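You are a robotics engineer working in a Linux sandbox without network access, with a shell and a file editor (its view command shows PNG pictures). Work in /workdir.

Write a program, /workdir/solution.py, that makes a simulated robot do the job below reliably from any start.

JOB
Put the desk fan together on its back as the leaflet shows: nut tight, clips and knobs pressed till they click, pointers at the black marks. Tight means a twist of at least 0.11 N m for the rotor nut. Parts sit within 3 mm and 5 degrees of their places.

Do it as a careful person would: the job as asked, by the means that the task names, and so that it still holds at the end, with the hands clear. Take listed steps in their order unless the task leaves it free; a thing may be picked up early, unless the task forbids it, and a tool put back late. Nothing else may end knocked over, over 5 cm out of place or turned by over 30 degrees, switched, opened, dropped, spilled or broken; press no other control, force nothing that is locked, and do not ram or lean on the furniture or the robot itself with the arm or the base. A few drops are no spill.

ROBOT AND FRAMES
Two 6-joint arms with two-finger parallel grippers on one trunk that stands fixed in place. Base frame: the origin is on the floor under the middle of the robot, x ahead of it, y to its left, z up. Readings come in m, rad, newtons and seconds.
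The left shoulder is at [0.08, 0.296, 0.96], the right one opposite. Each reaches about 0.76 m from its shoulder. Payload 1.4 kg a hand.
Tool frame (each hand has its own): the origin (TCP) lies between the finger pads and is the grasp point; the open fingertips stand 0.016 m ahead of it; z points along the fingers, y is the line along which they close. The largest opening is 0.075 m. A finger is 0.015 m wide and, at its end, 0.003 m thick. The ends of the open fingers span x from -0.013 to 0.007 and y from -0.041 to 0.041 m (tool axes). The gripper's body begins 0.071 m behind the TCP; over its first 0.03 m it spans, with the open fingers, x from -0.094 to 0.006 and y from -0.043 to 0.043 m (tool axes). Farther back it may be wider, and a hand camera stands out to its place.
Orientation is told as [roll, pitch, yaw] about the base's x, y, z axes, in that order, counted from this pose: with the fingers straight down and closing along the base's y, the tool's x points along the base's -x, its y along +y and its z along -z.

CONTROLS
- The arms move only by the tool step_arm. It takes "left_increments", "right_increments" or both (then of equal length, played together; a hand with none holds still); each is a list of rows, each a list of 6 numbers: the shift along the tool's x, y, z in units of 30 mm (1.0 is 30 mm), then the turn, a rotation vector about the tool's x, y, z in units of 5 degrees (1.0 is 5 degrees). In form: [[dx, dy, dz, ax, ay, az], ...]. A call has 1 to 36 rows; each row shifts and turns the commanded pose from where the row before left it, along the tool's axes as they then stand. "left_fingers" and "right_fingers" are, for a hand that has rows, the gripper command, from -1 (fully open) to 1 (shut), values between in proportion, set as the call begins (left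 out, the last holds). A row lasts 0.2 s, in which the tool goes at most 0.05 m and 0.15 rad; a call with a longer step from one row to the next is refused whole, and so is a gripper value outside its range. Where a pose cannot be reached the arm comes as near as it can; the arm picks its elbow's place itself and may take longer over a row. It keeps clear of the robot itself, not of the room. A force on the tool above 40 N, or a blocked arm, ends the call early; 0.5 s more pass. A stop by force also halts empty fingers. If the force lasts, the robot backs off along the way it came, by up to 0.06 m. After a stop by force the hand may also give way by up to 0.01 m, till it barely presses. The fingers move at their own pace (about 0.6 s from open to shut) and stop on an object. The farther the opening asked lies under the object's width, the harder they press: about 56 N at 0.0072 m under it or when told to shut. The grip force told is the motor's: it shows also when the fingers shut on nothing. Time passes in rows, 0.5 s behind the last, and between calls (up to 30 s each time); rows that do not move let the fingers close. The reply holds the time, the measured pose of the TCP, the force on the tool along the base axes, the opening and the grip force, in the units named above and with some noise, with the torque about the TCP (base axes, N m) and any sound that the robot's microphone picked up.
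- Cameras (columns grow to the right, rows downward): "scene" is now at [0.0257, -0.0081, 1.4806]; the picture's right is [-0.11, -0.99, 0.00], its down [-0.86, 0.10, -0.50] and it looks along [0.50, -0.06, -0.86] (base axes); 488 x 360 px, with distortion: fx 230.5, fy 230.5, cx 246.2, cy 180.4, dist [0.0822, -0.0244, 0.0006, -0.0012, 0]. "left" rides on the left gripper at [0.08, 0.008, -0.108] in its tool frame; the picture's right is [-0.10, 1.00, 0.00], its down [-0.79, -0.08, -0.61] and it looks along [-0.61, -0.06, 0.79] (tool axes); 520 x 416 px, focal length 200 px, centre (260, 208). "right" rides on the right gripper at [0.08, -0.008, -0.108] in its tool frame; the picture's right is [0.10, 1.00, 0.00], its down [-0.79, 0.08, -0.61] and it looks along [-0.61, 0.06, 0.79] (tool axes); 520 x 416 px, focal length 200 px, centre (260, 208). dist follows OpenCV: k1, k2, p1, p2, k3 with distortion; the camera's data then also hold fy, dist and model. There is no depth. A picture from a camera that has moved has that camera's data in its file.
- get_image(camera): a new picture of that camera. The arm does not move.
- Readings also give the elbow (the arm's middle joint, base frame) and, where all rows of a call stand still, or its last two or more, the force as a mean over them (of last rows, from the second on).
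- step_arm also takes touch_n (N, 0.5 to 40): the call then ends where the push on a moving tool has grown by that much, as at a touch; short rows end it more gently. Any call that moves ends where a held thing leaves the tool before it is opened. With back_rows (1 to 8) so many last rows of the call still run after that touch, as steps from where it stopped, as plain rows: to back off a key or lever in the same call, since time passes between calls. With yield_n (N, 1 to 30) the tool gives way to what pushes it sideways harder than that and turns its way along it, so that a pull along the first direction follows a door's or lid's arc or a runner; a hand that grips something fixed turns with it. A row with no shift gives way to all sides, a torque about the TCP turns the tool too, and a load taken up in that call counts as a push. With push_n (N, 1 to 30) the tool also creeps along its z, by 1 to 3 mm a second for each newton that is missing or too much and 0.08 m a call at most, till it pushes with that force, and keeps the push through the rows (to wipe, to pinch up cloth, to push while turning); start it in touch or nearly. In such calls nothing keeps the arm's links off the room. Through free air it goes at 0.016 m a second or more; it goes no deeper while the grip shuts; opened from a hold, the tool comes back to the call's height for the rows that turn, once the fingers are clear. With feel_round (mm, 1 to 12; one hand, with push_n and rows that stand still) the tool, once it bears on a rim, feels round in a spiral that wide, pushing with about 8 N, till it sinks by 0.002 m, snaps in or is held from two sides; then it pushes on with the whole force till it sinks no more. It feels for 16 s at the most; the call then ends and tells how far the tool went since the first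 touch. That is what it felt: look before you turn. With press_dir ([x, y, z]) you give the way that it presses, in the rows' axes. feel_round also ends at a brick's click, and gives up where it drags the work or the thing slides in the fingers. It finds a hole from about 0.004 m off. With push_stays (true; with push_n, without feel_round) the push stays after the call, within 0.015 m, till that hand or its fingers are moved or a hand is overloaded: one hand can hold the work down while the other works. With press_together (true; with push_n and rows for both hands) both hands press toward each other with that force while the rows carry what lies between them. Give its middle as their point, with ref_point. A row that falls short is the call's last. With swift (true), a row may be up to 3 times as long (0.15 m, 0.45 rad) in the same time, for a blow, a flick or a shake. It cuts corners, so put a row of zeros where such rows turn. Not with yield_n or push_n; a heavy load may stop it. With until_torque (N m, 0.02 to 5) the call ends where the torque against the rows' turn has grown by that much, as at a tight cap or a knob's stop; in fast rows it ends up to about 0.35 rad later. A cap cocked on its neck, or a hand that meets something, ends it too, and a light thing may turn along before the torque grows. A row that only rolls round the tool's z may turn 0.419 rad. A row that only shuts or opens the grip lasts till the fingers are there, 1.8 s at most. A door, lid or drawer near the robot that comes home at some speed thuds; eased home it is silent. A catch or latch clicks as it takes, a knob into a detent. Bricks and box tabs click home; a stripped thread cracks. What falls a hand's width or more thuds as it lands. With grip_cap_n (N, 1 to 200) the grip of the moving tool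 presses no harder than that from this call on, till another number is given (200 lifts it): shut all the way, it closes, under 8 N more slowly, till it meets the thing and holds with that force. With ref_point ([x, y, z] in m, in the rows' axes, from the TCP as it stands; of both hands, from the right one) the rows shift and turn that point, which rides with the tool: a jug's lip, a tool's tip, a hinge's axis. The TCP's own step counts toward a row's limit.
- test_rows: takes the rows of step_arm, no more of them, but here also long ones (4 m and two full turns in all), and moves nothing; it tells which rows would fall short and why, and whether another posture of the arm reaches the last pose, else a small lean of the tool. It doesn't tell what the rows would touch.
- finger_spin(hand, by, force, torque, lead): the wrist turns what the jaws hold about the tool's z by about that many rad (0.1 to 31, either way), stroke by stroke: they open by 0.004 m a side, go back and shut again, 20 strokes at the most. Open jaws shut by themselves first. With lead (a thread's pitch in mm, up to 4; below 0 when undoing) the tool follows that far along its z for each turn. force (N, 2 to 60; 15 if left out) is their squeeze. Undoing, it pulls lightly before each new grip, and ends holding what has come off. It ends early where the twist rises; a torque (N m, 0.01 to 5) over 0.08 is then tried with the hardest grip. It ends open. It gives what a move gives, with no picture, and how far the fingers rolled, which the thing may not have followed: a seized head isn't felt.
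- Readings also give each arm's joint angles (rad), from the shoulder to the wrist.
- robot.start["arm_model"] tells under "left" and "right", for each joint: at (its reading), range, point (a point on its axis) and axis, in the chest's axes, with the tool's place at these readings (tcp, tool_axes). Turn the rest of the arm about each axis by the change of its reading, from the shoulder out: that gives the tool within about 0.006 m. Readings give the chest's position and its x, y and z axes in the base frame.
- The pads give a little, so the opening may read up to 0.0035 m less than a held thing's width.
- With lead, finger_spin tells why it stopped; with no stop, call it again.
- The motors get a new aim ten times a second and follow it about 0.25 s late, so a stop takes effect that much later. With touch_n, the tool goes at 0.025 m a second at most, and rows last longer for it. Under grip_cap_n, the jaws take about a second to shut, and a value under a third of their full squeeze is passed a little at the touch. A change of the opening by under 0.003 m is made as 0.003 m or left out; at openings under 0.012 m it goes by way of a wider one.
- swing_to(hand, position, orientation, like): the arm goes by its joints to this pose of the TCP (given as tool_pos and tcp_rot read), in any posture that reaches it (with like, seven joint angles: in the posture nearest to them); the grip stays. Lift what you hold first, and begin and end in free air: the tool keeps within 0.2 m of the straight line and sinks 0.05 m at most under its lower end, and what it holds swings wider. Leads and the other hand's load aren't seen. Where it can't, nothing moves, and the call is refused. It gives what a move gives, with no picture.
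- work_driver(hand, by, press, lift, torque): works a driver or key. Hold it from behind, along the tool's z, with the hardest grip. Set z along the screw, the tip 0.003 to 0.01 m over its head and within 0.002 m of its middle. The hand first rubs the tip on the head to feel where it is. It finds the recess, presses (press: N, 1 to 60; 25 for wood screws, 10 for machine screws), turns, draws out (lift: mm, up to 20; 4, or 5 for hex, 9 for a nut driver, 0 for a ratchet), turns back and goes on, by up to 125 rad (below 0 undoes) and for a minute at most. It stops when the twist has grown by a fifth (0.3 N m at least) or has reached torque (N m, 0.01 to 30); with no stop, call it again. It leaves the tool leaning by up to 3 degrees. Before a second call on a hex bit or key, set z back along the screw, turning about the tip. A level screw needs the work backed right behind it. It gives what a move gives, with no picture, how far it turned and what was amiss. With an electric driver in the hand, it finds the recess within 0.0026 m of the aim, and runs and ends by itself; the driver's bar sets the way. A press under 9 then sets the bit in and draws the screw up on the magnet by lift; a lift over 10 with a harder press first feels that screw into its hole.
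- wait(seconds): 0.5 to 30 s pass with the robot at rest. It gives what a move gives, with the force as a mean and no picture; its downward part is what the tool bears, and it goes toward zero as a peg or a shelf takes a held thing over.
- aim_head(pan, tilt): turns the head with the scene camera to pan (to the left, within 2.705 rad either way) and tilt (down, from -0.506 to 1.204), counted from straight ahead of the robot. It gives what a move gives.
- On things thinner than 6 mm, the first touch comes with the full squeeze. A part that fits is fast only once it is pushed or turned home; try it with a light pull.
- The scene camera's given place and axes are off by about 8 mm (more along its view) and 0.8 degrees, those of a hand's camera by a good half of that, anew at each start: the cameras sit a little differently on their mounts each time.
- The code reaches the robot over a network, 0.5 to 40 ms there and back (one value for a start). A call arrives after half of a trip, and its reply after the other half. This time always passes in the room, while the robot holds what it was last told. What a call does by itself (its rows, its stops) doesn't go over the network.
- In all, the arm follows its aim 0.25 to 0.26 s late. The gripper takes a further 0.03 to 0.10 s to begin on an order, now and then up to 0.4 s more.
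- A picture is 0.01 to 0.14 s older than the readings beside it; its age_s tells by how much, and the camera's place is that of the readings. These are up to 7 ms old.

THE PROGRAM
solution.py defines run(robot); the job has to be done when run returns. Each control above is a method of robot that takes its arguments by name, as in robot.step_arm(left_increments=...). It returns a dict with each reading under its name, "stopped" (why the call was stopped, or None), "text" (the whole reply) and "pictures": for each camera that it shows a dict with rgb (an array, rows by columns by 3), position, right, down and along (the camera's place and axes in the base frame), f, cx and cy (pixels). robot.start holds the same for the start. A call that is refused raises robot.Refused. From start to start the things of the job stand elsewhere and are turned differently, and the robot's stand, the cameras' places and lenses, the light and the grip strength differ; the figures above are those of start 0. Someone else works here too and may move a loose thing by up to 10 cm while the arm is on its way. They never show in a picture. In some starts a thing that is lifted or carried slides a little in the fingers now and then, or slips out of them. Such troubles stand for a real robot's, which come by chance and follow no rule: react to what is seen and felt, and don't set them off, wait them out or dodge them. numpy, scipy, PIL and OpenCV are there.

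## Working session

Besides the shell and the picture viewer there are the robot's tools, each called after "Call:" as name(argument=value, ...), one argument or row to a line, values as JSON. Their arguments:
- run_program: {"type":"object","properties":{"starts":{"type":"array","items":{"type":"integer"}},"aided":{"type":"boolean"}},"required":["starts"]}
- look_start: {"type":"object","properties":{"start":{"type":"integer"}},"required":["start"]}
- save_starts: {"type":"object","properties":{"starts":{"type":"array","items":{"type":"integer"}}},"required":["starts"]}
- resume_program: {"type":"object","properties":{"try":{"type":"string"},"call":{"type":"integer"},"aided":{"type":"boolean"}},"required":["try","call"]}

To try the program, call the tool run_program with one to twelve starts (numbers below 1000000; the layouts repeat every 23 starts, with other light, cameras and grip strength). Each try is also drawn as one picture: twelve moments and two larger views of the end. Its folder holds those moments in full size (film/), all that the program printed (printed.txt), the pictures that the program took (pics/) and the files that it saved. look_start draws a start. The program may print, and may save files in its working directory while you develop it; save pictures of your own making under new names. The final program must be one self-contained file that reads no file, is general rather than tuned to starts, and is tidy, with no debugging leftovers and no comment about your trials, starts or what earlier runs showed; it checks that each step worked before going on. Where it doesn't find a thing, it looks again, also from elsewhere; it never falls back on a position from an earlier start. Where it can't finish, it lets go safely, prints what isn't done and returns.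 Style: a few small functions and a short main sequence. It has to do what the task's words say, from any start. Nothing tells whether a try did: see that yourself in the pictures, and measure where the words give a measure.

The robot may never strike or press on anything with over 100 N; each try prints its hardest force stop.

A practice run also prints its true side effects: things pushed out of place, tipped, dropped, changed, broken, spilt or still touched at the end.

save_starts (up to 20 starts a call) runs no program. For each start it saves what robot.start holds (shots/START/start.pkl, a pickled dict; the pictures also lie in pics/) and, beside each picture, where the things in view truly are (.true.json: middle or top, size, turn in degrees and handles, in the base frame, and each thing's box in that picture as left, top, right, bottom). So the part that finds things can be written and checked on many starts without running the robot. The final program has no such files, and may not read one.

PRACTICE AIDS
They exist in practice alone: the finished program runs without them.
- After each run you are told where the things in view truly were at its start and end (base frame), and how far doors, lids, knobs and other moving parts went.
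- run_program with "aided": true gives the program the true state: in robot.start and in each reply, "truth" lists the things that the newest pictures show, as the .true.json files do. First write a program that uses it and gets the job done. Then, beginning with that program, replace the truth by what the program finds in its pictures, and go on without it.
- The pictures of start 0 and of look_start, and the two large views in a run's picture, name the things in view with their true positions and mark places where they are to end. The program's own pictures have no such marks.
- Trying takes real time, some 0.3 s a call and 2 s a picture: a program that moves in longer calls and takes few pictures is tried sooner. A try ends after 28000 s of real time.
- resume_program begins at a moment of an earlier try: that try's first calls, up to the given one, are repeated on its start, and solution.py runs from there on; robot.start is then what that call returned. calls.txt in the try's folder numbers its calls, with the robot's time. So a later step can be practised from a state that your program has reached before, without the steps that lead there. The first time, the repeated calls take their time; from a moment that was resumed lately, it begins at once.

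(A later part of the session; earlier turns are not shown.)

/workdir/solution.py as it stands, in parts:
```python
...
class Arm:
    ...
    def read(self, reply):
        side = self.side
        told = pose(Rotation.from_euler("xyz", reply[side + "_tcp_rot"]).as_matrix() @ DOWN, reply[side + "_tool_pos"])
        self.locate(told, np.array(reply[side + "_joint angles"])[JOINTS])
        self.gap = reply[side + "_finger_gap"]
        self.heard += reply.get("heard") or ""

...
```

Call:
run_program(
  starts=[7012,7013,7014,7015,7016,7017,7018,7019,7020,7021,7022,7023],
)

```text
start 7012: the program ran to its end; ended at 874 s after 544 calls; force stops 0; side effects: none; picture: runs/064_start7012/film.png
truly, at the start (base frame, m): fan rotor middle [0.649, 0.161, 0.76], turned -90.0 degrees; front grille middle [0.645, -0.27, 0.758], turned -90.0 degrees; rotor nut middle [0.535, 0.1, 0.755], turned 180.0 degrees; grille clip middle [0.51, -0.2, 0.754], turned 180.0 degrees; grille clip middle [0.495, -0.265, 0.754], turned 180.0 degrees; grille clip middle [0.494, -0.372, 0.752], turned 20.0 degrees; grille clip middle [0.49, 0.16, 0.754], turned 180.0 degrees; speed knob middle [0.535, 0.225, 0.756], turned -55.0 degrees; timer knob middle [0.438, 0.243, 0.753], turned -86.0 degrees; yellow t-shirt middle [0.593, 0.41, 0.792], its own corners (two of the hem, then the upper outer ends) [[0.703, 0.436, 0.795], [0.7, 0.36, 0.789], [0.621, 0.343, 0.791], [0.624, 0.473, 0.792]], the middle of its top edge [0.705, 0.412, 0.791], 27% lying open; folded t-shirt middle [0.613, 0.402, 0.771], turned -89.0 degrees; folded t-shirt middle [0.611, 0.405, 0.75], turned -91.0 degrees
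truly, at the end (base frame, m): fan rotor middle [0.526, -0.041, 0.782], turned 1.0 degrees; front grille middle [0.522, -0.04, 0.82], turned -60.0 degrees; rotor nut middle [0.523, -0.039, 0.802], turned -120.0 degrees; grille clip middle [0.452, 0.03, 0.822], turned -149.0 degrees; grille clip middle [0.453, -0.11, 0.822], turned -163.0 degrees; grille clip middle [0.593, -0.109, 0.822], turned 52.0 degrees; grille clip middle [0.592, 0.031, 0.822], turned 166.0 degrees; speed knob middle [0.477, 0.082, 0.824], turned 0.0 degrees; timer knob middle [0.567, 0.083, 0.824], turned -1.0 degrees; yellow t-shirt middle [0.593, 0.41, 0.792], its own corners (two of the hem, then the upper outer ends) [[0.703, 0.436, 0.795], [0.7, 0.36, 0.789], [0.621, 0.343, 0.791], [0.624, 0.473, 0.792]], the middle of its top edge [0.705, 0.412, 0.791], 27% lying open; folded t-shirt middle [0.613, 0.402, 0.771], turned -89.0 degrees; folded t-shirt middle [0.611, 0.405, 0.75], turned -91.0 degrees
truly, parts that move: room door lever turns from 0 (shut) to 40 (open) degrees: -0 at the start, -0 to -0 on the way, -0 at the end
The fan is put together.

start 7013: the program ran to its end; ended at 836 s after 516 calls; force stops 0; side effects: none; picture: runs/064_start7013/film.png
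truly, at the start (base frame, m): fan rotor middle [0.649, 0.111, 0.76], turned -90.0 degrees; front grille middle [0.645, -0.32, 0.758], turned -90.0 degrees; rotor nut middle [0.535, 0.05, 0.755], turned 180.0 degrees; grille clip middle [0.51, -0.25, 0.754], turned 180.0 degrees; grille clip middle [0.495, -0.315, 0.754], turned 180.0 degrees; grille clip middle [0.509, -0.411, 0.754], turned -150.0 degrees; grille clip middle [0.49, 0.11, 0.754], turned 180.0 degrees; speed knob middle [0.535, 0.175, 0.756], turned -55.0 degrees; timer knob middle [0.475, 0.175, 0.756], turned -55.0 degrees; desk fan case middle [0.595, -0.1, 0.786], turned -90.0 degrees; drying board middle [0.595, -0.1, 0.744], turned -90.0 degrees; yellow t-shirt middle [0.593, 0.36, 0.792], its own corners (two of the hem, then the upper outer ends) [[0.704, 0.385, 0.795], [0.7, 0.31, 0.789], [0.621, 0.293, 0.791], [0.624, 0.423, 0.792]], the middle of its top edge [0.705, 0.362, 0.791], 27% lying open; folded t-shirt middle [0.613, 0.352, 0.771], turned -89.0 degrees; folded t-shirt middle [0.611, 0.355, 0.75], turned -91.0 degrees
truly, at the end (base frame, m): fan rotor middle [0.525, -0.093, 0.782], turned 0.0 degrees; front grille middle [0.521, -0.093, 0.82], turned -60.0 degrees; rotor nut middle [0.521, -0.092, 0.802], turned -106.0 degrees; grille clip middle [0.451, -0.161, 0.822], turned -165.0 degrees; grille clip middle [0.592, -0.023, 0.822], turned -151.0 degrees; grille clip middle [0.591, -0.163, 0.822], turned -118.0 degrees; grille clip middle [0.452, -0.021, 0.822], turned 149.0 degrees; speed knob middle [0.478, 0.03, 0.824], turned 0.0 degrees; timer knob middle [0.568, 0.029, 0.824], turned -1.0 degrees; yellow t-shirt middle [0.593, 0.36, 0.792], its own corners (two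 of the hem, then the upper outer ends) [[0.704, 0.385, 0.795], [0.7, 0.31, 0.789], [0.621, 0.293, 0.791], [0.624, 0.423, 0.792]], the middle of its top edge [0.705, 0.362, 0.791], 27% lying open; folded t-shirt middle [0.613, 0.352, 0.771], turned -89.0 degrees; folded t-shirt middle [0.611, 0.355, 0.75], turned -91.0 degrees; desk fan case middle [0.522, -0.067, 0.786], turned -1.0 degrees; drying board middle [0.594, -0.1, 0.744], turned -90.0 degrees
truly, parts that move: room door lever turns from 0 (shut) to 40 (open) degrees: -0 at the start, -0 to -0 on the way, -0 at the end
Trying again: the orange knob isn't where it was.
The fan is put together.

start 7014: the program ran to its end; ended at 798 s after 474 calls; force stops 0; side effects: none; picture: runs/064_start7014/film.png
truly, at the start (base frame, m): fan rotor middle [0.649, 0.261, 0.76], turned -90.0 degrees; front grille middle [0.645, -0.17, 0.758], turned -90.0 degrees; rotor nut middle [0.535, 0.2, 0.755], turned 180.0 degrees; grille clip middle [0.51, -0.1, 0.754], turned 180.0 degrees; grille clip middle [0.502, -0.243, 0.754], turned -5.0 degrees; grille clip middle [0.611, -0.33, 0.746], turned 100.0 degrees; grille clip middle [0.49, 0.26, 0.754], turned 180.0 degrees; speed knob middle [0.535, 0.325, 0.756], turned -55.0 degrees; timer knob middle [0.447, 0.354, 0.756], turned 101.0 degrees; room door lever middle [0.338, -0.634, 1.021], turned to -0.0 degrees (shut 0.0, open 40.0); desk fan case middle [0.595, 0.05, 0.786], turned -90.0 degrees
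truly, at the end (base frame, m): fan rotor middle [0.532, 0.057, 0.782], turned 1.0 degrees; front grille middle [0.528, 0.057, 0.82], turned -59.0 degrees; rotor nut middle [0.528, 0.057, 0.802], turned -120.0 degrees; grille clip middle [0.457, 0.126, 0.822], turned -154.0 degrees; grille clip middle [0.459, -0.014, 0.822], turned 25.0 degrees; grille clip middle [0.599, -0.012, 0.822], turned 130.0 degrees; grille clip middle [0.597, 0.128, 0.822], turned 163.0 degrees; speed knob middle [0.482, 0.178, 0.824], turned 1.0 degrees; timer knob middle [0.572, 0.18, 0.824], turned 1.0 degrees; room door lever middle [0.338, -0.634, 1.021], turned to -0.0 degrees (shut 0.0, open 40.0); yellow t-shirt middle [0.593, 0.51, 0.792], its own corners (two of the hem, then the upper outer ends) [[0.704, 0.535, 0.795], [0.701, 0.46, 0.789], [0.621, 0.443, 0.791], [0.624, 0.573, 0.792]], the middle of its top edge [0.705, 0.512, 0.791], 27% lying open; folded t-shirt middle [0.613, 0.502, 0.771], turned -89.0 degrees; desk fan case middle [0.528, 0.082, 0.786], turned 1.0 degrees; folded t-shirt middle [0.611, 0.505, 0.75], turned -91.0 degrees
truly, parts that move: room door lever turns from 0 (shut) to 40 (open) degrees: -0 at the start, -0 to -0 on the way, -0 at the end
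The fan is put together.

start 7015: the program ran to its end; ended at 793 s after 482 calls; force stops 0; side effects: none; picture: runs/064_start7015/film.png
truly, at the start (base frame, m): fan rotor middle [0.649, 0.261, 0.76], turned -90.0 degrees; front grille middle [0.645, -0.17, 0.758], turned -90.0 degrees; rotor nut middle [0.535, 0.2, 0.755], turned 180.0 degrees; grille clip middle [0.51, -0.1, 0.754], turned 180.0 degrees; grille clip middle [0.495, -0.165, 0.754], turned 180.0 degrees; grille clip middle [0.515, -0.271, 0.752], turned 2.0 degrees; grille clip middle [0.49, 0.26, 0.754], turned 180.0 degrees; speed knob middle [0.535, 0.325, 0.756], turned -55.0 degrees; timer knob middle [0.475, 0.325, 0.756], turned -55.0 degrees; room door lever middle [0.338, -0.634, 1.021], turned to -0.0 degrees (shut 0.0, open 40.0); desk fan case middle [0.595, 0.05, 0.786], turned -90.0 degrees; drying board middle [0.595, 0.05, 0.744], turned -90.0 degrees; yellow t-shirt middle [0.593, 0.51, 0.792], its own corners (two of the hem, then the upper outer ends) [[0.704, 0.535, 0.795], [0.701, 0.46, 0.789], [0.621, 0.443, 0.791], [0.624, 0.573, 0.792]], the middle of its top edge [0.705, 0.512, 0.791], 27% lying open
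truly, at the end (base frame, m): fan rotor middle [0.529, 0.054, 0.782], turned -1.0 degrees; front grille middle [0.525, 0.054, 0.82], turned -61.0 degrees; rotor nut middle [0.525, 0.054, 0.802], turned -106.0 degrees; grille clip middle [0.456, 0.125, 0.822], turned -152.0 degrees; grille clip middle [0.595, -0.016, 0.822], turned -165.0 degrees; grille clip middle [0.455, -0.015, 0.822], turned 45.0 degrees; grille clip middle [0.596, 0.124, 0.822], turned 162.0 degrees; speed knob middle [0.482, 0.177, 0.824], turned 1.0 degrees; timer knob middle [0.572, 0.176, 0.824], turned -1.0 degrees; room door lever middle [0.338, -0.634, 1.021], turned to -0.0 degrees (shut 0.0, open 40.0); yellow t-shirt middle [0.593, 0.51, 0.792], its own corners (two of the hem, then the upper outer ends) [[0.704, 0.535, 0.795], [0.701, 0.46, 0.789], [0.621, 0.443, 0.791], [0.624, 0.573, 0.792]], the middle of its top edge [0.705, 0.512, 0.791], 27% lying open; folded t-shirt middle [0.613, 0.502, 0.771], turned -89.0 degrees; desk fan case middle [0.526, 0.079, 0.786], turned -1.0 degrees; folded t-shirt middle [0.611, 0.505, 0.75], turned -91.0 degrees
truly, parts that move: room door lever turns from 0 (shut) to 40 (open) degrees: -0 at the start, -0 to -0 on the way, -0 at the end
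The fan is put together.

start 7016: the program ran to its end; ended at 859 s after 507 calls; force stops 0; side effects: none; picture: runs/064_start7016/film.png
truly, at the start (base frame, m): fan rotor middle [0.649, 0.161, 0.76], turned -90.0 degrees; front grille middle [0.645, -0.27, 0.758], turned -90.0 degrees; rotor nut middle [0.535, 0.1, 0.755], turned 180.0 degrees; grille clip middle [0.51, -0.2, 0.754], turned 180.0 degrees; grille clip middle [0.495, -0.265, 0.754], turned 180.0 degrees; grille clip middle [0.51, -0.33, 0.754], turned 180.0 degrees; grille clip middle [0.49, 0.16, 0.754], turned 180.0 degrees; speed knob middle [0.535, 0.225, 0.756], turned -55.0 degrees; timer knob middle [0.483, 0.241, 0.756], turned -122.0 degrees; yellow t-shirt middle [0.593, 0.41, 0.792], its own corners (two of the hem, then the upper outer ends) [[0.704, 0.435, 0.795], [0.701, 0.36, 0.789], [0.621, 0.343, 0.791], [0.624, 0.473, 0.792]], the middle of its top edge [0.705, 0.412, 0.791], 27% lying open; folded t-shirt middle [0.613, 0.402, 0.771], turned -89.0 degrees; folded t-shirt middle [0.611, 0.405, 0.75], turned -91.0 degrees
truly, at the end (base frame, m): fan rotor middle [0.525, -0.036, 0.782], turned 4.0 degrees; front grille middle [0.522, -0.036, 0.82], turned -56.0 degrees; rotor nut middle [0.522, -0.036, 0.802], turned -102.0 degrees; grille clip middle [0.595, -0.103, 0.822], turned -176.0 degrees; grille clip middle [0.455, -0.11, 0.822], turned -160.0 degrees; grille clip middle [0.448, 0.03, 0.822], turned -133.0 degrees; grille clip middle [0.588, 0.037, 0.822], turned 168.0 degrees; speed knob middle [0.471, 0.083, 0.824], turned 4.0 degrees; timer knob middle [0.56, 0.088, 0.824], turned 2.0 degrees; yellow t-shirt middle [0.593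, 0.41, 0.792], its own corners (two of the hem, then the upper outer ends) [[0.704, 0.435, 0.795], [0.701, 0.36, 0.789], [0.621, 0.343, 0.791], [0.624, 0.473, 0.792]], the middle of its top edge [0.705, 0.412, 0.791], 27% lying open; folded t-shirt middle [0.613, 0.402, 0.771], turned -89.0 degrees; folded t-shirt middle [0.611, 0.405, 0.75], turned -91.0 degrees
truly, parts that move: room door lever turns from 0 (shut) to 40 (open) degrees: -0 at the start, -0 to -0 on the way, -0 at the end
The fan is put together.

start 7017: the program ran to its end; ended at 926 s after 519 calls; force stops 0; side effects: none; picture: runs/064_start7017/film.png
truly, at the start (base frame, m): fan rotor middle [0.649, 0.211, 0.76], turned -90.0 degrees; front grille middle [0.645, -0.22, 0.758], turned -90.0 degrees; rotor nut middle [0.535, 0.15, 0.755], turned 180.0 degrees; grille clip middle [0.51, -0.15, 0.754], turned 180.0 degrees; grille clip middle [0.495, -0.215, 0.754], turned 180.0 degrees; grille clip middle [0.604, -0.409, 0.746], turned -69.0 degrees; grille clip middle [0.49, 0.21, 0.754], turned 180.0 degrees; speed knob middle [0.535, 0.275, 0.756], turned -55.0 degrees; timer knob middle [0.475, 0.275, 0.756], turned -55.0 degrees; room door lever middle [0.338, -0.684, 1.021], turned to -0.0 degrees (shut 0.0, open 40.0); yellow t-shirt middle [0.593, 0.46, 0.792], its own corners (two of the hem, then the upper outer ends) [[0.704, 0.485, 0.795], [0.701, 0.41, 0.789], [0.621, 0.393, 0.791], [0.624, 0.523, 0.792]], the middle of its top edge [0.705, 0.462, 0.791], 27% lying open
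truly, at the end (base frame, m): fan rotor middle [0.526, 0.008, 0.782], turned -2.0 degrees; front grille middle [0.523, 0.009, 0.82], turned -60.0 degrees; rotor nut middle [0.523, 0.009, 0.802], turned -119.0 degrees; grille clip middle [0.593, -0.061, 0.822], turned -180.0 degrees; grille clip middle [0.453, -0.061, 0.822], turned -164.0 degrees; grille clip middle [0.453, 0.079, 0.822], turned -10.0 degrees; grille clip middle [0.593, 0.079, 0.822], turned 164.0 degrees; speed knob middle [0.478, 0.131, 0.824], turned 2.0 degrees; timer knob middle [0.568, 0.131, 0.824], turned -1.0 degrees; yellow t-shirt middle [0.593, 0.46, 0.792], its own corners (two of the hem, then the upper outer ends) [[0.704, 0.485, 0.795], [0.701, 0.41, 0.789], [0.621, 0.393, 0.791], [0.624, 0.523, 0.792]], the middle of its top edge [0.705, 0.462, 0.791], 27% lying open; folded t-shirt middle [0.613, 0.452, 0.771], turned -89.0 degrees; folded t-shirt middle [0.611, 0.455, 0.75], turned -91.0 degrees; desk fan case middle [0.523, 0.034, 0.786], turned 0.0 degrees
truly, parts that move: room door lever turns from 0 (shut) to 40 (open) degrees: -0 at the start, -0 to -0 on the way, -0 at the end
The fan is put together.

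start 7018: the program ran to its end; ended at 869 s after 531 calls; force stops 0; side effects: none; picture: runs/064_start7018/film.png
truly, at the start (base frame, m): fan rotor middle [0.649, 0.261, 0.76], turned -90.0 degrees; front grille middle [0.645, -0.17, 0.758], turned -90.0 degrees; rotor nut middle [0.535, 0.2, 0.755], turned 180.0 degrees; grille clip middle [0.51, -0.1, 0.754], turned 180.0 degrees; grille clip middle [0.504, -0.254, 0.754], turned 11.0 degrees; grille clip middle [0.52, -0.34, 0.746], turned 44.0 degrees; grille clip middle [0.49, 0.26, 0.754], turned 180.0 degrees; timer knob middle [0.438, 0.345, 0.753], turned -91.0 degrees; room door lever middle [0.338, -0.634, 1.021], turned to -0.0 degrees (shut 0.0, open 40.0); desk fan case middle [0.595, 0.05, 0.786], turned -90.0 degrees; drying board middle [0.595, 0.05, 0.744], turned -90.0 degrees
truly, at the end (base frame, m): fan rotor middle [0.53, 0.053, 0.782], turned -4.0 degrees; front grille middle [0.526, 0.053, 0.82], turned -63.0 degrees; rotor nut middle [0.526, 0.053, 0.802], turned -123.0 degrees; grille clip middle [0.46, 0.127, 0.822], turned -157.0 degrees; grille clip middle [0.452, -0.013, 0.822], turned 37.0 degrees; grille clip middle [0.592, -0.021, 0.822], turned 71.0 degrees; grille clip middle [0.6, 0.119, 0.822], turned 161.0 degrees; speed knob middle [0.488, 0.177, 0.824], turned -3.0 degrees; timer knob middle [0.578, 0.172, 0.824], turned -4.0 degrees; room door lever middle [0.338, -0.634, 1.021], turned to -0.0 degrees (shut 0.0, open 40.0); yellow t-shirt middle [0.593, 0.51, 0.792], its own corners (two of the hem, then the upper outer ends) [[0.704, 0.535, 0.795], [0.701, 0.46, 0.789], [0.621, 0.443, 0.791], [0.624, 0.573, 0.792]], the middle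 of its top edge [0.705, 0.512, 0.791], 27% lying open; desk fan case middle [0.528, 0.078, 0.786], turned -3.0 degrees; folded t-shirt middle [0.613, 0.502, 0.771], turned -89.0 degrees; folded t-shirt middle [0.611, 0.505, 0.75], turned -91.0 degrees
truly, parts that move: room door lever turns from 0 (shut) to 40 (open) degrees: -0 at the start, -0 to -0 on the way, -0 at the end
The fan is put together.

start 7019: the program ran to its end; ended at 845 s after 516 calls; force stops 0; side effects: none; picture: runs/064_start7019/film.png
truly, at the start (base frame, m): fan rotor middle [0.649, 0.161, 0.76], turned -90.0 degrees; front grille middle [0.645, -0.27, 0.758], turned -90.0 degrees; rotor nut middle [0.535, 0.1, 0.755], turned 180.0 degrees; grille clip middle [0.51, -0.2, 0.754], turned 180.0 degrees; grille clip middle [0.495, -0.265, 0.754], turned 180.0 degrees; grille clip middle [0.634, -0.428, 0.746], turned 140.0 degrees; grille clip middle [0.49, 0.16, 0.754], turned 180.0 degrees; speed knob middle [0.535, 0.225, 0.756], turned -55.0 degrees; timer knob middle [0.475, 0.225, 0.756], turned -55.0 degrees; desk fan case middle [0.595, -0.05, 0.786], turned -90.0 degrees; drying board middle [0.595, -0.05, 0.744], turned -90.0 degrees
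truly, at the end (base frame, m): fan rotor middle [0.525, -0.037, 0.782], turned 1.0 degrees; front grille middle [0.52, -0.037, 0.82], turned -59.0 degrees; rotor nut middle [0.521, -0.036, 0.802], turned -102.0 degrees; grille clip middle [0.593, -0.103, 0.822], turned -177.0 degrees; grille clip middle [0.453, -0.109, 0.822], turned -162.0 degrees; grille clip middle [0.448, 0.031, 0.822], turned -174.0 degrees; grille clip middle [0.588, 0.037, 0.822], turned -131.0 degrees; speed knob middle [0.471, 0.084, 0.824], turned 2.0 degrees; timer knob middle [0.561, 0.088, 0.824], turned 3.0 degrees; yellow t-shirt middle [0.593, 0.41, 0.792], its own corners (two of the hem, then the upper outer ends) [[0.704, 0.435, 0.795], [0.701, 0.36, 0.789], [0.621, 0.343, 0.791], [0.624, 0.473, 0.792]], the middle of its top edge [0.705, 0.412, 0.791], 27% lying open; folded t-shirt middle [0.613, 0.402, 0.771], turned -89.0 degrees; folded t-shirt middle [0.611, 0.405, 0.75], turned -91.0 degrees
truly, parts that move: room door lever turns from 0 (shut) to 40 (open) degrees: -0 at the start, -0 to -0 on the way, -0 at the end
Trying again: the clip isn't where it was.
The fan is put together.

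start 7020: the program ran to its end; ended at 980 s after 589 calls; force stops 0; side effects: none; picture: runs/064_start7020/film.png
truly, at the start (base frame, m): fan rotor middle [0.649, 0.211, 0.76], turned -90.0 degrees; front grille middle [0.645, -0.22, 0.758], turned -90.0 degrees; rotor nut middle [0.535, 0.15, 0.755], turned 180.0 degrees; grille clip middle [0.51, -0.15, 0.754], turned 180.0 degrees; grille clip middle [0.495, -0.215, 0.754], turned 180.0 degrees; grille clip middle [0.488, -0.294, 0.754], turned 37.0 degrees; grille clip middle [0.49, 0.21, 0.754], turned 180.0 degrees; speed knob middle [0.535, 0.275, 0.756], turned -55.0 degrees; timer knob middle [0.474, 0.311, 0.756], turned -73.0 degrees; yellow t-shirt middle [0.593, 0.46, 0.792], its own corners (two of the hem, then the upper outer ends) [[0.704, 0.485, 0.795], [0.701, 0.41, 0.789], [0.621, 0.393, 0.791], [0.624, 0.523, 0.792]], the middle of its top edge [0.705, 0.462, 0.791], 27% lying open; desk fan case middle [0.595, 0.0, 0.786], turned -90.0 degrees; drying board middle [0.595, 0.0, 0.744], turned -90.0 degrees; folded t-shirt middle [0.613, 0.452, 0.771], turned -89.0 degrees; folded t-shirt middle [0.611, 0.455, 0.75], turned -91.0 degrees
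truly, at the end (base frame, m): fan rotor middle [0.527, 0.013, 0.782], turned 1.0 degrees; front grille middle [0.523, 0.014, 0.82], turned -59.0 degrees; rotor nut middle [0.523, 0.014, 0.802], turned -118.0 degrees; grille clip middle [0.451, 0.082, 0.822], turned -154.0 degrees; grille clip middle [0.595, -0.054, 0.822], turned -162.0 degrees; grille clip middle [0.455, -0.058, 0.822], turned 69.0 degrees; grille clip middle [0.591, 0.086, 0.822], turned 166.0 degrees; speed knob middle [0.475, 0.135, 0.824], turned 3.0 degrees; timer knob middle [0.565, 0.137, 0.824], turned 1.0 degrees; yellow t-shirt middle [0.593, 0.46, 0.792], its own corners (two of the hem, then the upper outer ends) [[0.704, 0.485, 0.795], [0.701, 0.41, 0.789], [0.621, 0.393, 0.791], [0.624, 0.523, 0.792]], the middle of its top edge [0.705, 0.462, 0.791], 27% lying open; folded t-shirt middle [0.613, 0.452, 0.771], turned -89.0 degrees; folded t-shirt middle [0.611, 0.455, 0.75], turned -91.0 degrees; desk fan case middle [0.522, 0.039, 0.786], turned 2.0 degrees
truly, parts that move: room door lever turns from 0 (shut) to 40 (open) degrees: -0 at the start, -0 to -0 on the way, -0 at the end
Trying again: the blue knob isn't where it was.
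The fan is put together.

start 7021: the program ran to its end; ended at 802 s after 485 calls; force stops 0; side effects: none; picture: runs/064_start7021/film.png
truly, at the start (base frame, m): fan rotor middle [0.649, 0.161, 0.76], turned -90.0 degrees; front grille middle [0.645, -0.27, 0.758], turned -90.0 degrees; rotor nut middle [0.535, 0.1, 0.755], turned 180.0 degrees; grille clip middle [0.51, -0.2, 0.754], turned 180.0 degrees; grille clip middle [0.495, -0.265, 0.754], turned 180.0 degrees; grille clip middle [0.687, -0.433, 0.746], turned 72.0 degrees; grille clip middle [0.49, 0.16, 0.754], turned 180.0 degrees; speed knob middle [0.536, 0.24, 0.756], turned -36.0 degrees; timer knob middle [0.475, 0.225, 0.756], turned -55.0 degrees; yellow t-shirt middle [0.593, 0.41, 0.792], its own corners (two of the hem, then the upper outer ends) [[0.704, 0.435, 0.795], [0.701, 0.36, 0.789], [0.621, 0.343, 0.791], [0.624, 0.473, 0.792]], the middle of its top edge [0.705, 0.412, 0.791], 27% lying open; desk fan case middle [0.595, -0.05, 0.786], turned -90.0 degrees; folded t-shirt middle [0.613, 0.402, 0.771], turned -89.0 degrees; drying board middle [0.595, -0.05, 0.744], turned -90.0 degrees; folded t-shirt middle [0.611, 0.405, 0.75], turned -91.0 degrees
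truly, at the end (base frame, m): fan rotor middle [0.523, -0.033, 0.782], turned 3.0 degrees; front grille middle [0.52, -0.031, 0.82], turned -56.0 degrees; rotor nut middle [0.519, -0.032, 0.802], turned -103.0 degrees; grille clip middle [0.593, -0.098, 0.822], turned -163.0 degrees; grille clip middle [0.453, -0.106, 0.822], turned -151.0 degrees; grille clip middle [0.446, 0.034, 0.822], turned 131.0 degrees; grille clip middle [0.585, 0.042, 0.822], turned -164.0 degrees; speed knob middle [0.468, 0.087, 0.824], turned 4.0 degrees; timer knob middle [0.557, 0.092, 0.824], turned 1.0 degrees; yellow t-shirt middle [0.593, 0.41, 0.792], its own corners (two of the hem, then the upper outer ends) [[0.704, 0.435, 0.795], [0.701, 0.36, 0.789], [0.621, 0.343, 0.791], [0.624, 0.473, 0.792]], the middle of its top edge [0.705, 0.412, 0.791], 27% lying open; folded t-shirt middle [0.613, 0.402, 0.771], turned -89.0 degrees; folded t-shirt middle [0.611, 0.405, 0.75], turned -91.0 degrees
truly, parts that move: room door lever turns from 0 (shut) to 40 (open) degrees: -0 at the start, -0 to -0 on the way, -0 at the end
Trying again: the clip isn't where it was.
The fan is put together.

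start 7022: the program ran to its end; ended at 790 s after 500 calls; force stops 0; side effects: none; picture: runs/064_start7022/film.png
truly, at the start (base frame, m): fan rotor middle [0.649, 0.161, 0.76], turned -90.0 degrees; front grille middle [0.645, -0.27, 0.758], turned -90.0 degrees; rotor nut middle [0.535, 0.1, 0.755], turned 180.0 degrees; grille clip middle [0.51, -0.2, 0.754], turned 180.0 degrees; grille clip middle [0.495, -0.265, 0.754], turned 180.0 degrees; grille clip middle [0.615, -0.436, 0.746], turned -77.0 degrees; grille clip middle [0.49, 0.16, 0.754], turned 180.0 degrees; speed knob middle [0.535, 0.225, 0.756], turned -55.0 degrees; timer knob middle [0.475, 0.225, 0.756], turned -55.0 degrees; desk fan case middle [0.595, -0.05, 0.786], turned -90.0 degrees; drying board middle [0.595, -0.05, 0.744], turned -90.0 degrees; yellow t-shirt middle [0.593, 0.41, 0.792], its own corners (two of the hem, then the upper outer ends) [[0.704, 0.435, 0.795], [0.701, 0.36, 0.789], [0.621, 0.343, 0.791], [0.624, 0.473, 0.792]], the middle of its top edge [0.705, 0.412, 0.791], 27% lying open
truly, at the end (base frame, m): fan rotor middle [0.526, -0.038, 0.782], turned 0.0 degrees; front grille middle [0.522, -0.036, 0.82], turned -59.0 degrees; rotor nut middle [0.522, -0.037, 0.802], turned -117.0 degrees; grille clip middle [0.593, -0.106, 0.822], turned -177.0 degrees; grille clip middle [0.453, -0.108, 0.822], turned -161.0 degrees; grille clip middle [0.451, 0.032, 0.822], turned -16.0 degrees; grille clip middle [0.591, 0.034, 0.822], turned 166.0 degrees; speed knob middle [0.476, 0.085, 0.824], turned 2.0 degrees; timer knob middle [0.566, 0.086, 0.824], turned 1.0 degrees; yellow t-shirt middle [0.593, 0.41, 0.792], its own corners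 (two of the hem, then the upper outer ends) [[0.704, 0.435, 0.795], [0.701, 0.36, 0.789], [0.621, 0.343, 0.791], [0.624, 0.473, 0.792]], the middle of its top edge [0.705, 0.412, 0.791], 27% lying open; folded t-shirt middle [0.613, 0.402, 0.771], turned -89.0 degrees; folded t-shirt middle [0.611, 0.405, 0.75], turned -91.0 degrees; desk fan case middle [0.522, -0.012, 0.786], turned 1.0 degrees
truly, parts that move: room door lever turns from 0 (shut) to 40 (open) degrees: -0 at the start, -0 to -0 on the way, -0 at the end
The fan is put together.

start 7023: the program ran to its end; ended at 809 s after 479 calls; force stops 0; side effects: none; picture: runs/064_start7023/film.png
truly, at the start (base frame, m): fan rotor middle [0.649, 0.161, 0.76], turned -90.0 degrees; front grille middle [0.645, -0.27, 0.758], turned -90.0 degrees; rotor nut middle [0.535, 0.1, 0.755], turned 180.0 degrees; grille clip middle [0.51, -0.2, 0.754], turned 180.0 degrees; grille clip middle [0.495, -0.265, 0.754], turned 180.0 degrees; grille clip middle [0.576, -0.44, 0.746], turned 76.0 degrees; grille clip middle [0.49, 0.16, 0.754], turned 180.0 degrees; speed knob middle [0.53, 0.234, 0.756], turned 91.0 degrees; timer knob middle [0.475, 0.225, 0.756], turned -55.0 degrees; room door lever middle [0.338, -0.734, 1.021], turned to -0.0 degrees (shut 0.0, open 40.0)
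truly, at the end (base frame, m): fan rotor middle [0.53, -0.04, 0.782], turned 3.0 degrees; front grille middle [0.526, -0.04, 0.82], turned -58.0 degrees; rotor nut middle [0.526, -0.04, 0.802], turned -118.0 degrees; grille clip middle [0.453, 0.027, 0.822], turned -148.0 degrees; grille clip middle [0.458, -0.112, 0.822], turned -162.0 degrees; grille clip middle [0.598, -0.108, 0.822], turned 109.0 degrees; grille clip middle [0.593, 0.032, 0.822], turned 166.0 degrees; speed knob middle [0.477, 0.08, 0.824], turned 2.0 degrees; timer knob middle [0.567, 0.083, 0.824], turned 1.0 degrees; yellow t-shirt middle [0.593, 0.41, 0.792], its own corners (two of the hem, then the upper outer ends) [[0.704, 0.435, 0.795], [0.701, 0.36, 0.789], [0.621, 0.343, 0.791], [0.624, 0.473, 0.792]], the middle of its top edge [0.705, 0.412, 0.791], 27% lying open; folded t-shirt middle [0.613, 0.402, 0.771], turned -89.0 degrees; folded t-shirt middle [0.611, 0.405, 0.75], turned -91.0 degrees
truly, parts that move: room door lever turns from 0 (shut) to 40 (open) degrees: -0 at the start, -0 to -0 on the way, -0 at the end
The fan is put together.
```

```bash
cd /workdir && cmp solution.py solution_final_063.py && echo identical && python3 -c "import ast;ast.parse(open('solution.py').read());print('parses')" && wc -l solution.py
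```

```text
identical
parses
1622 solution.py
```

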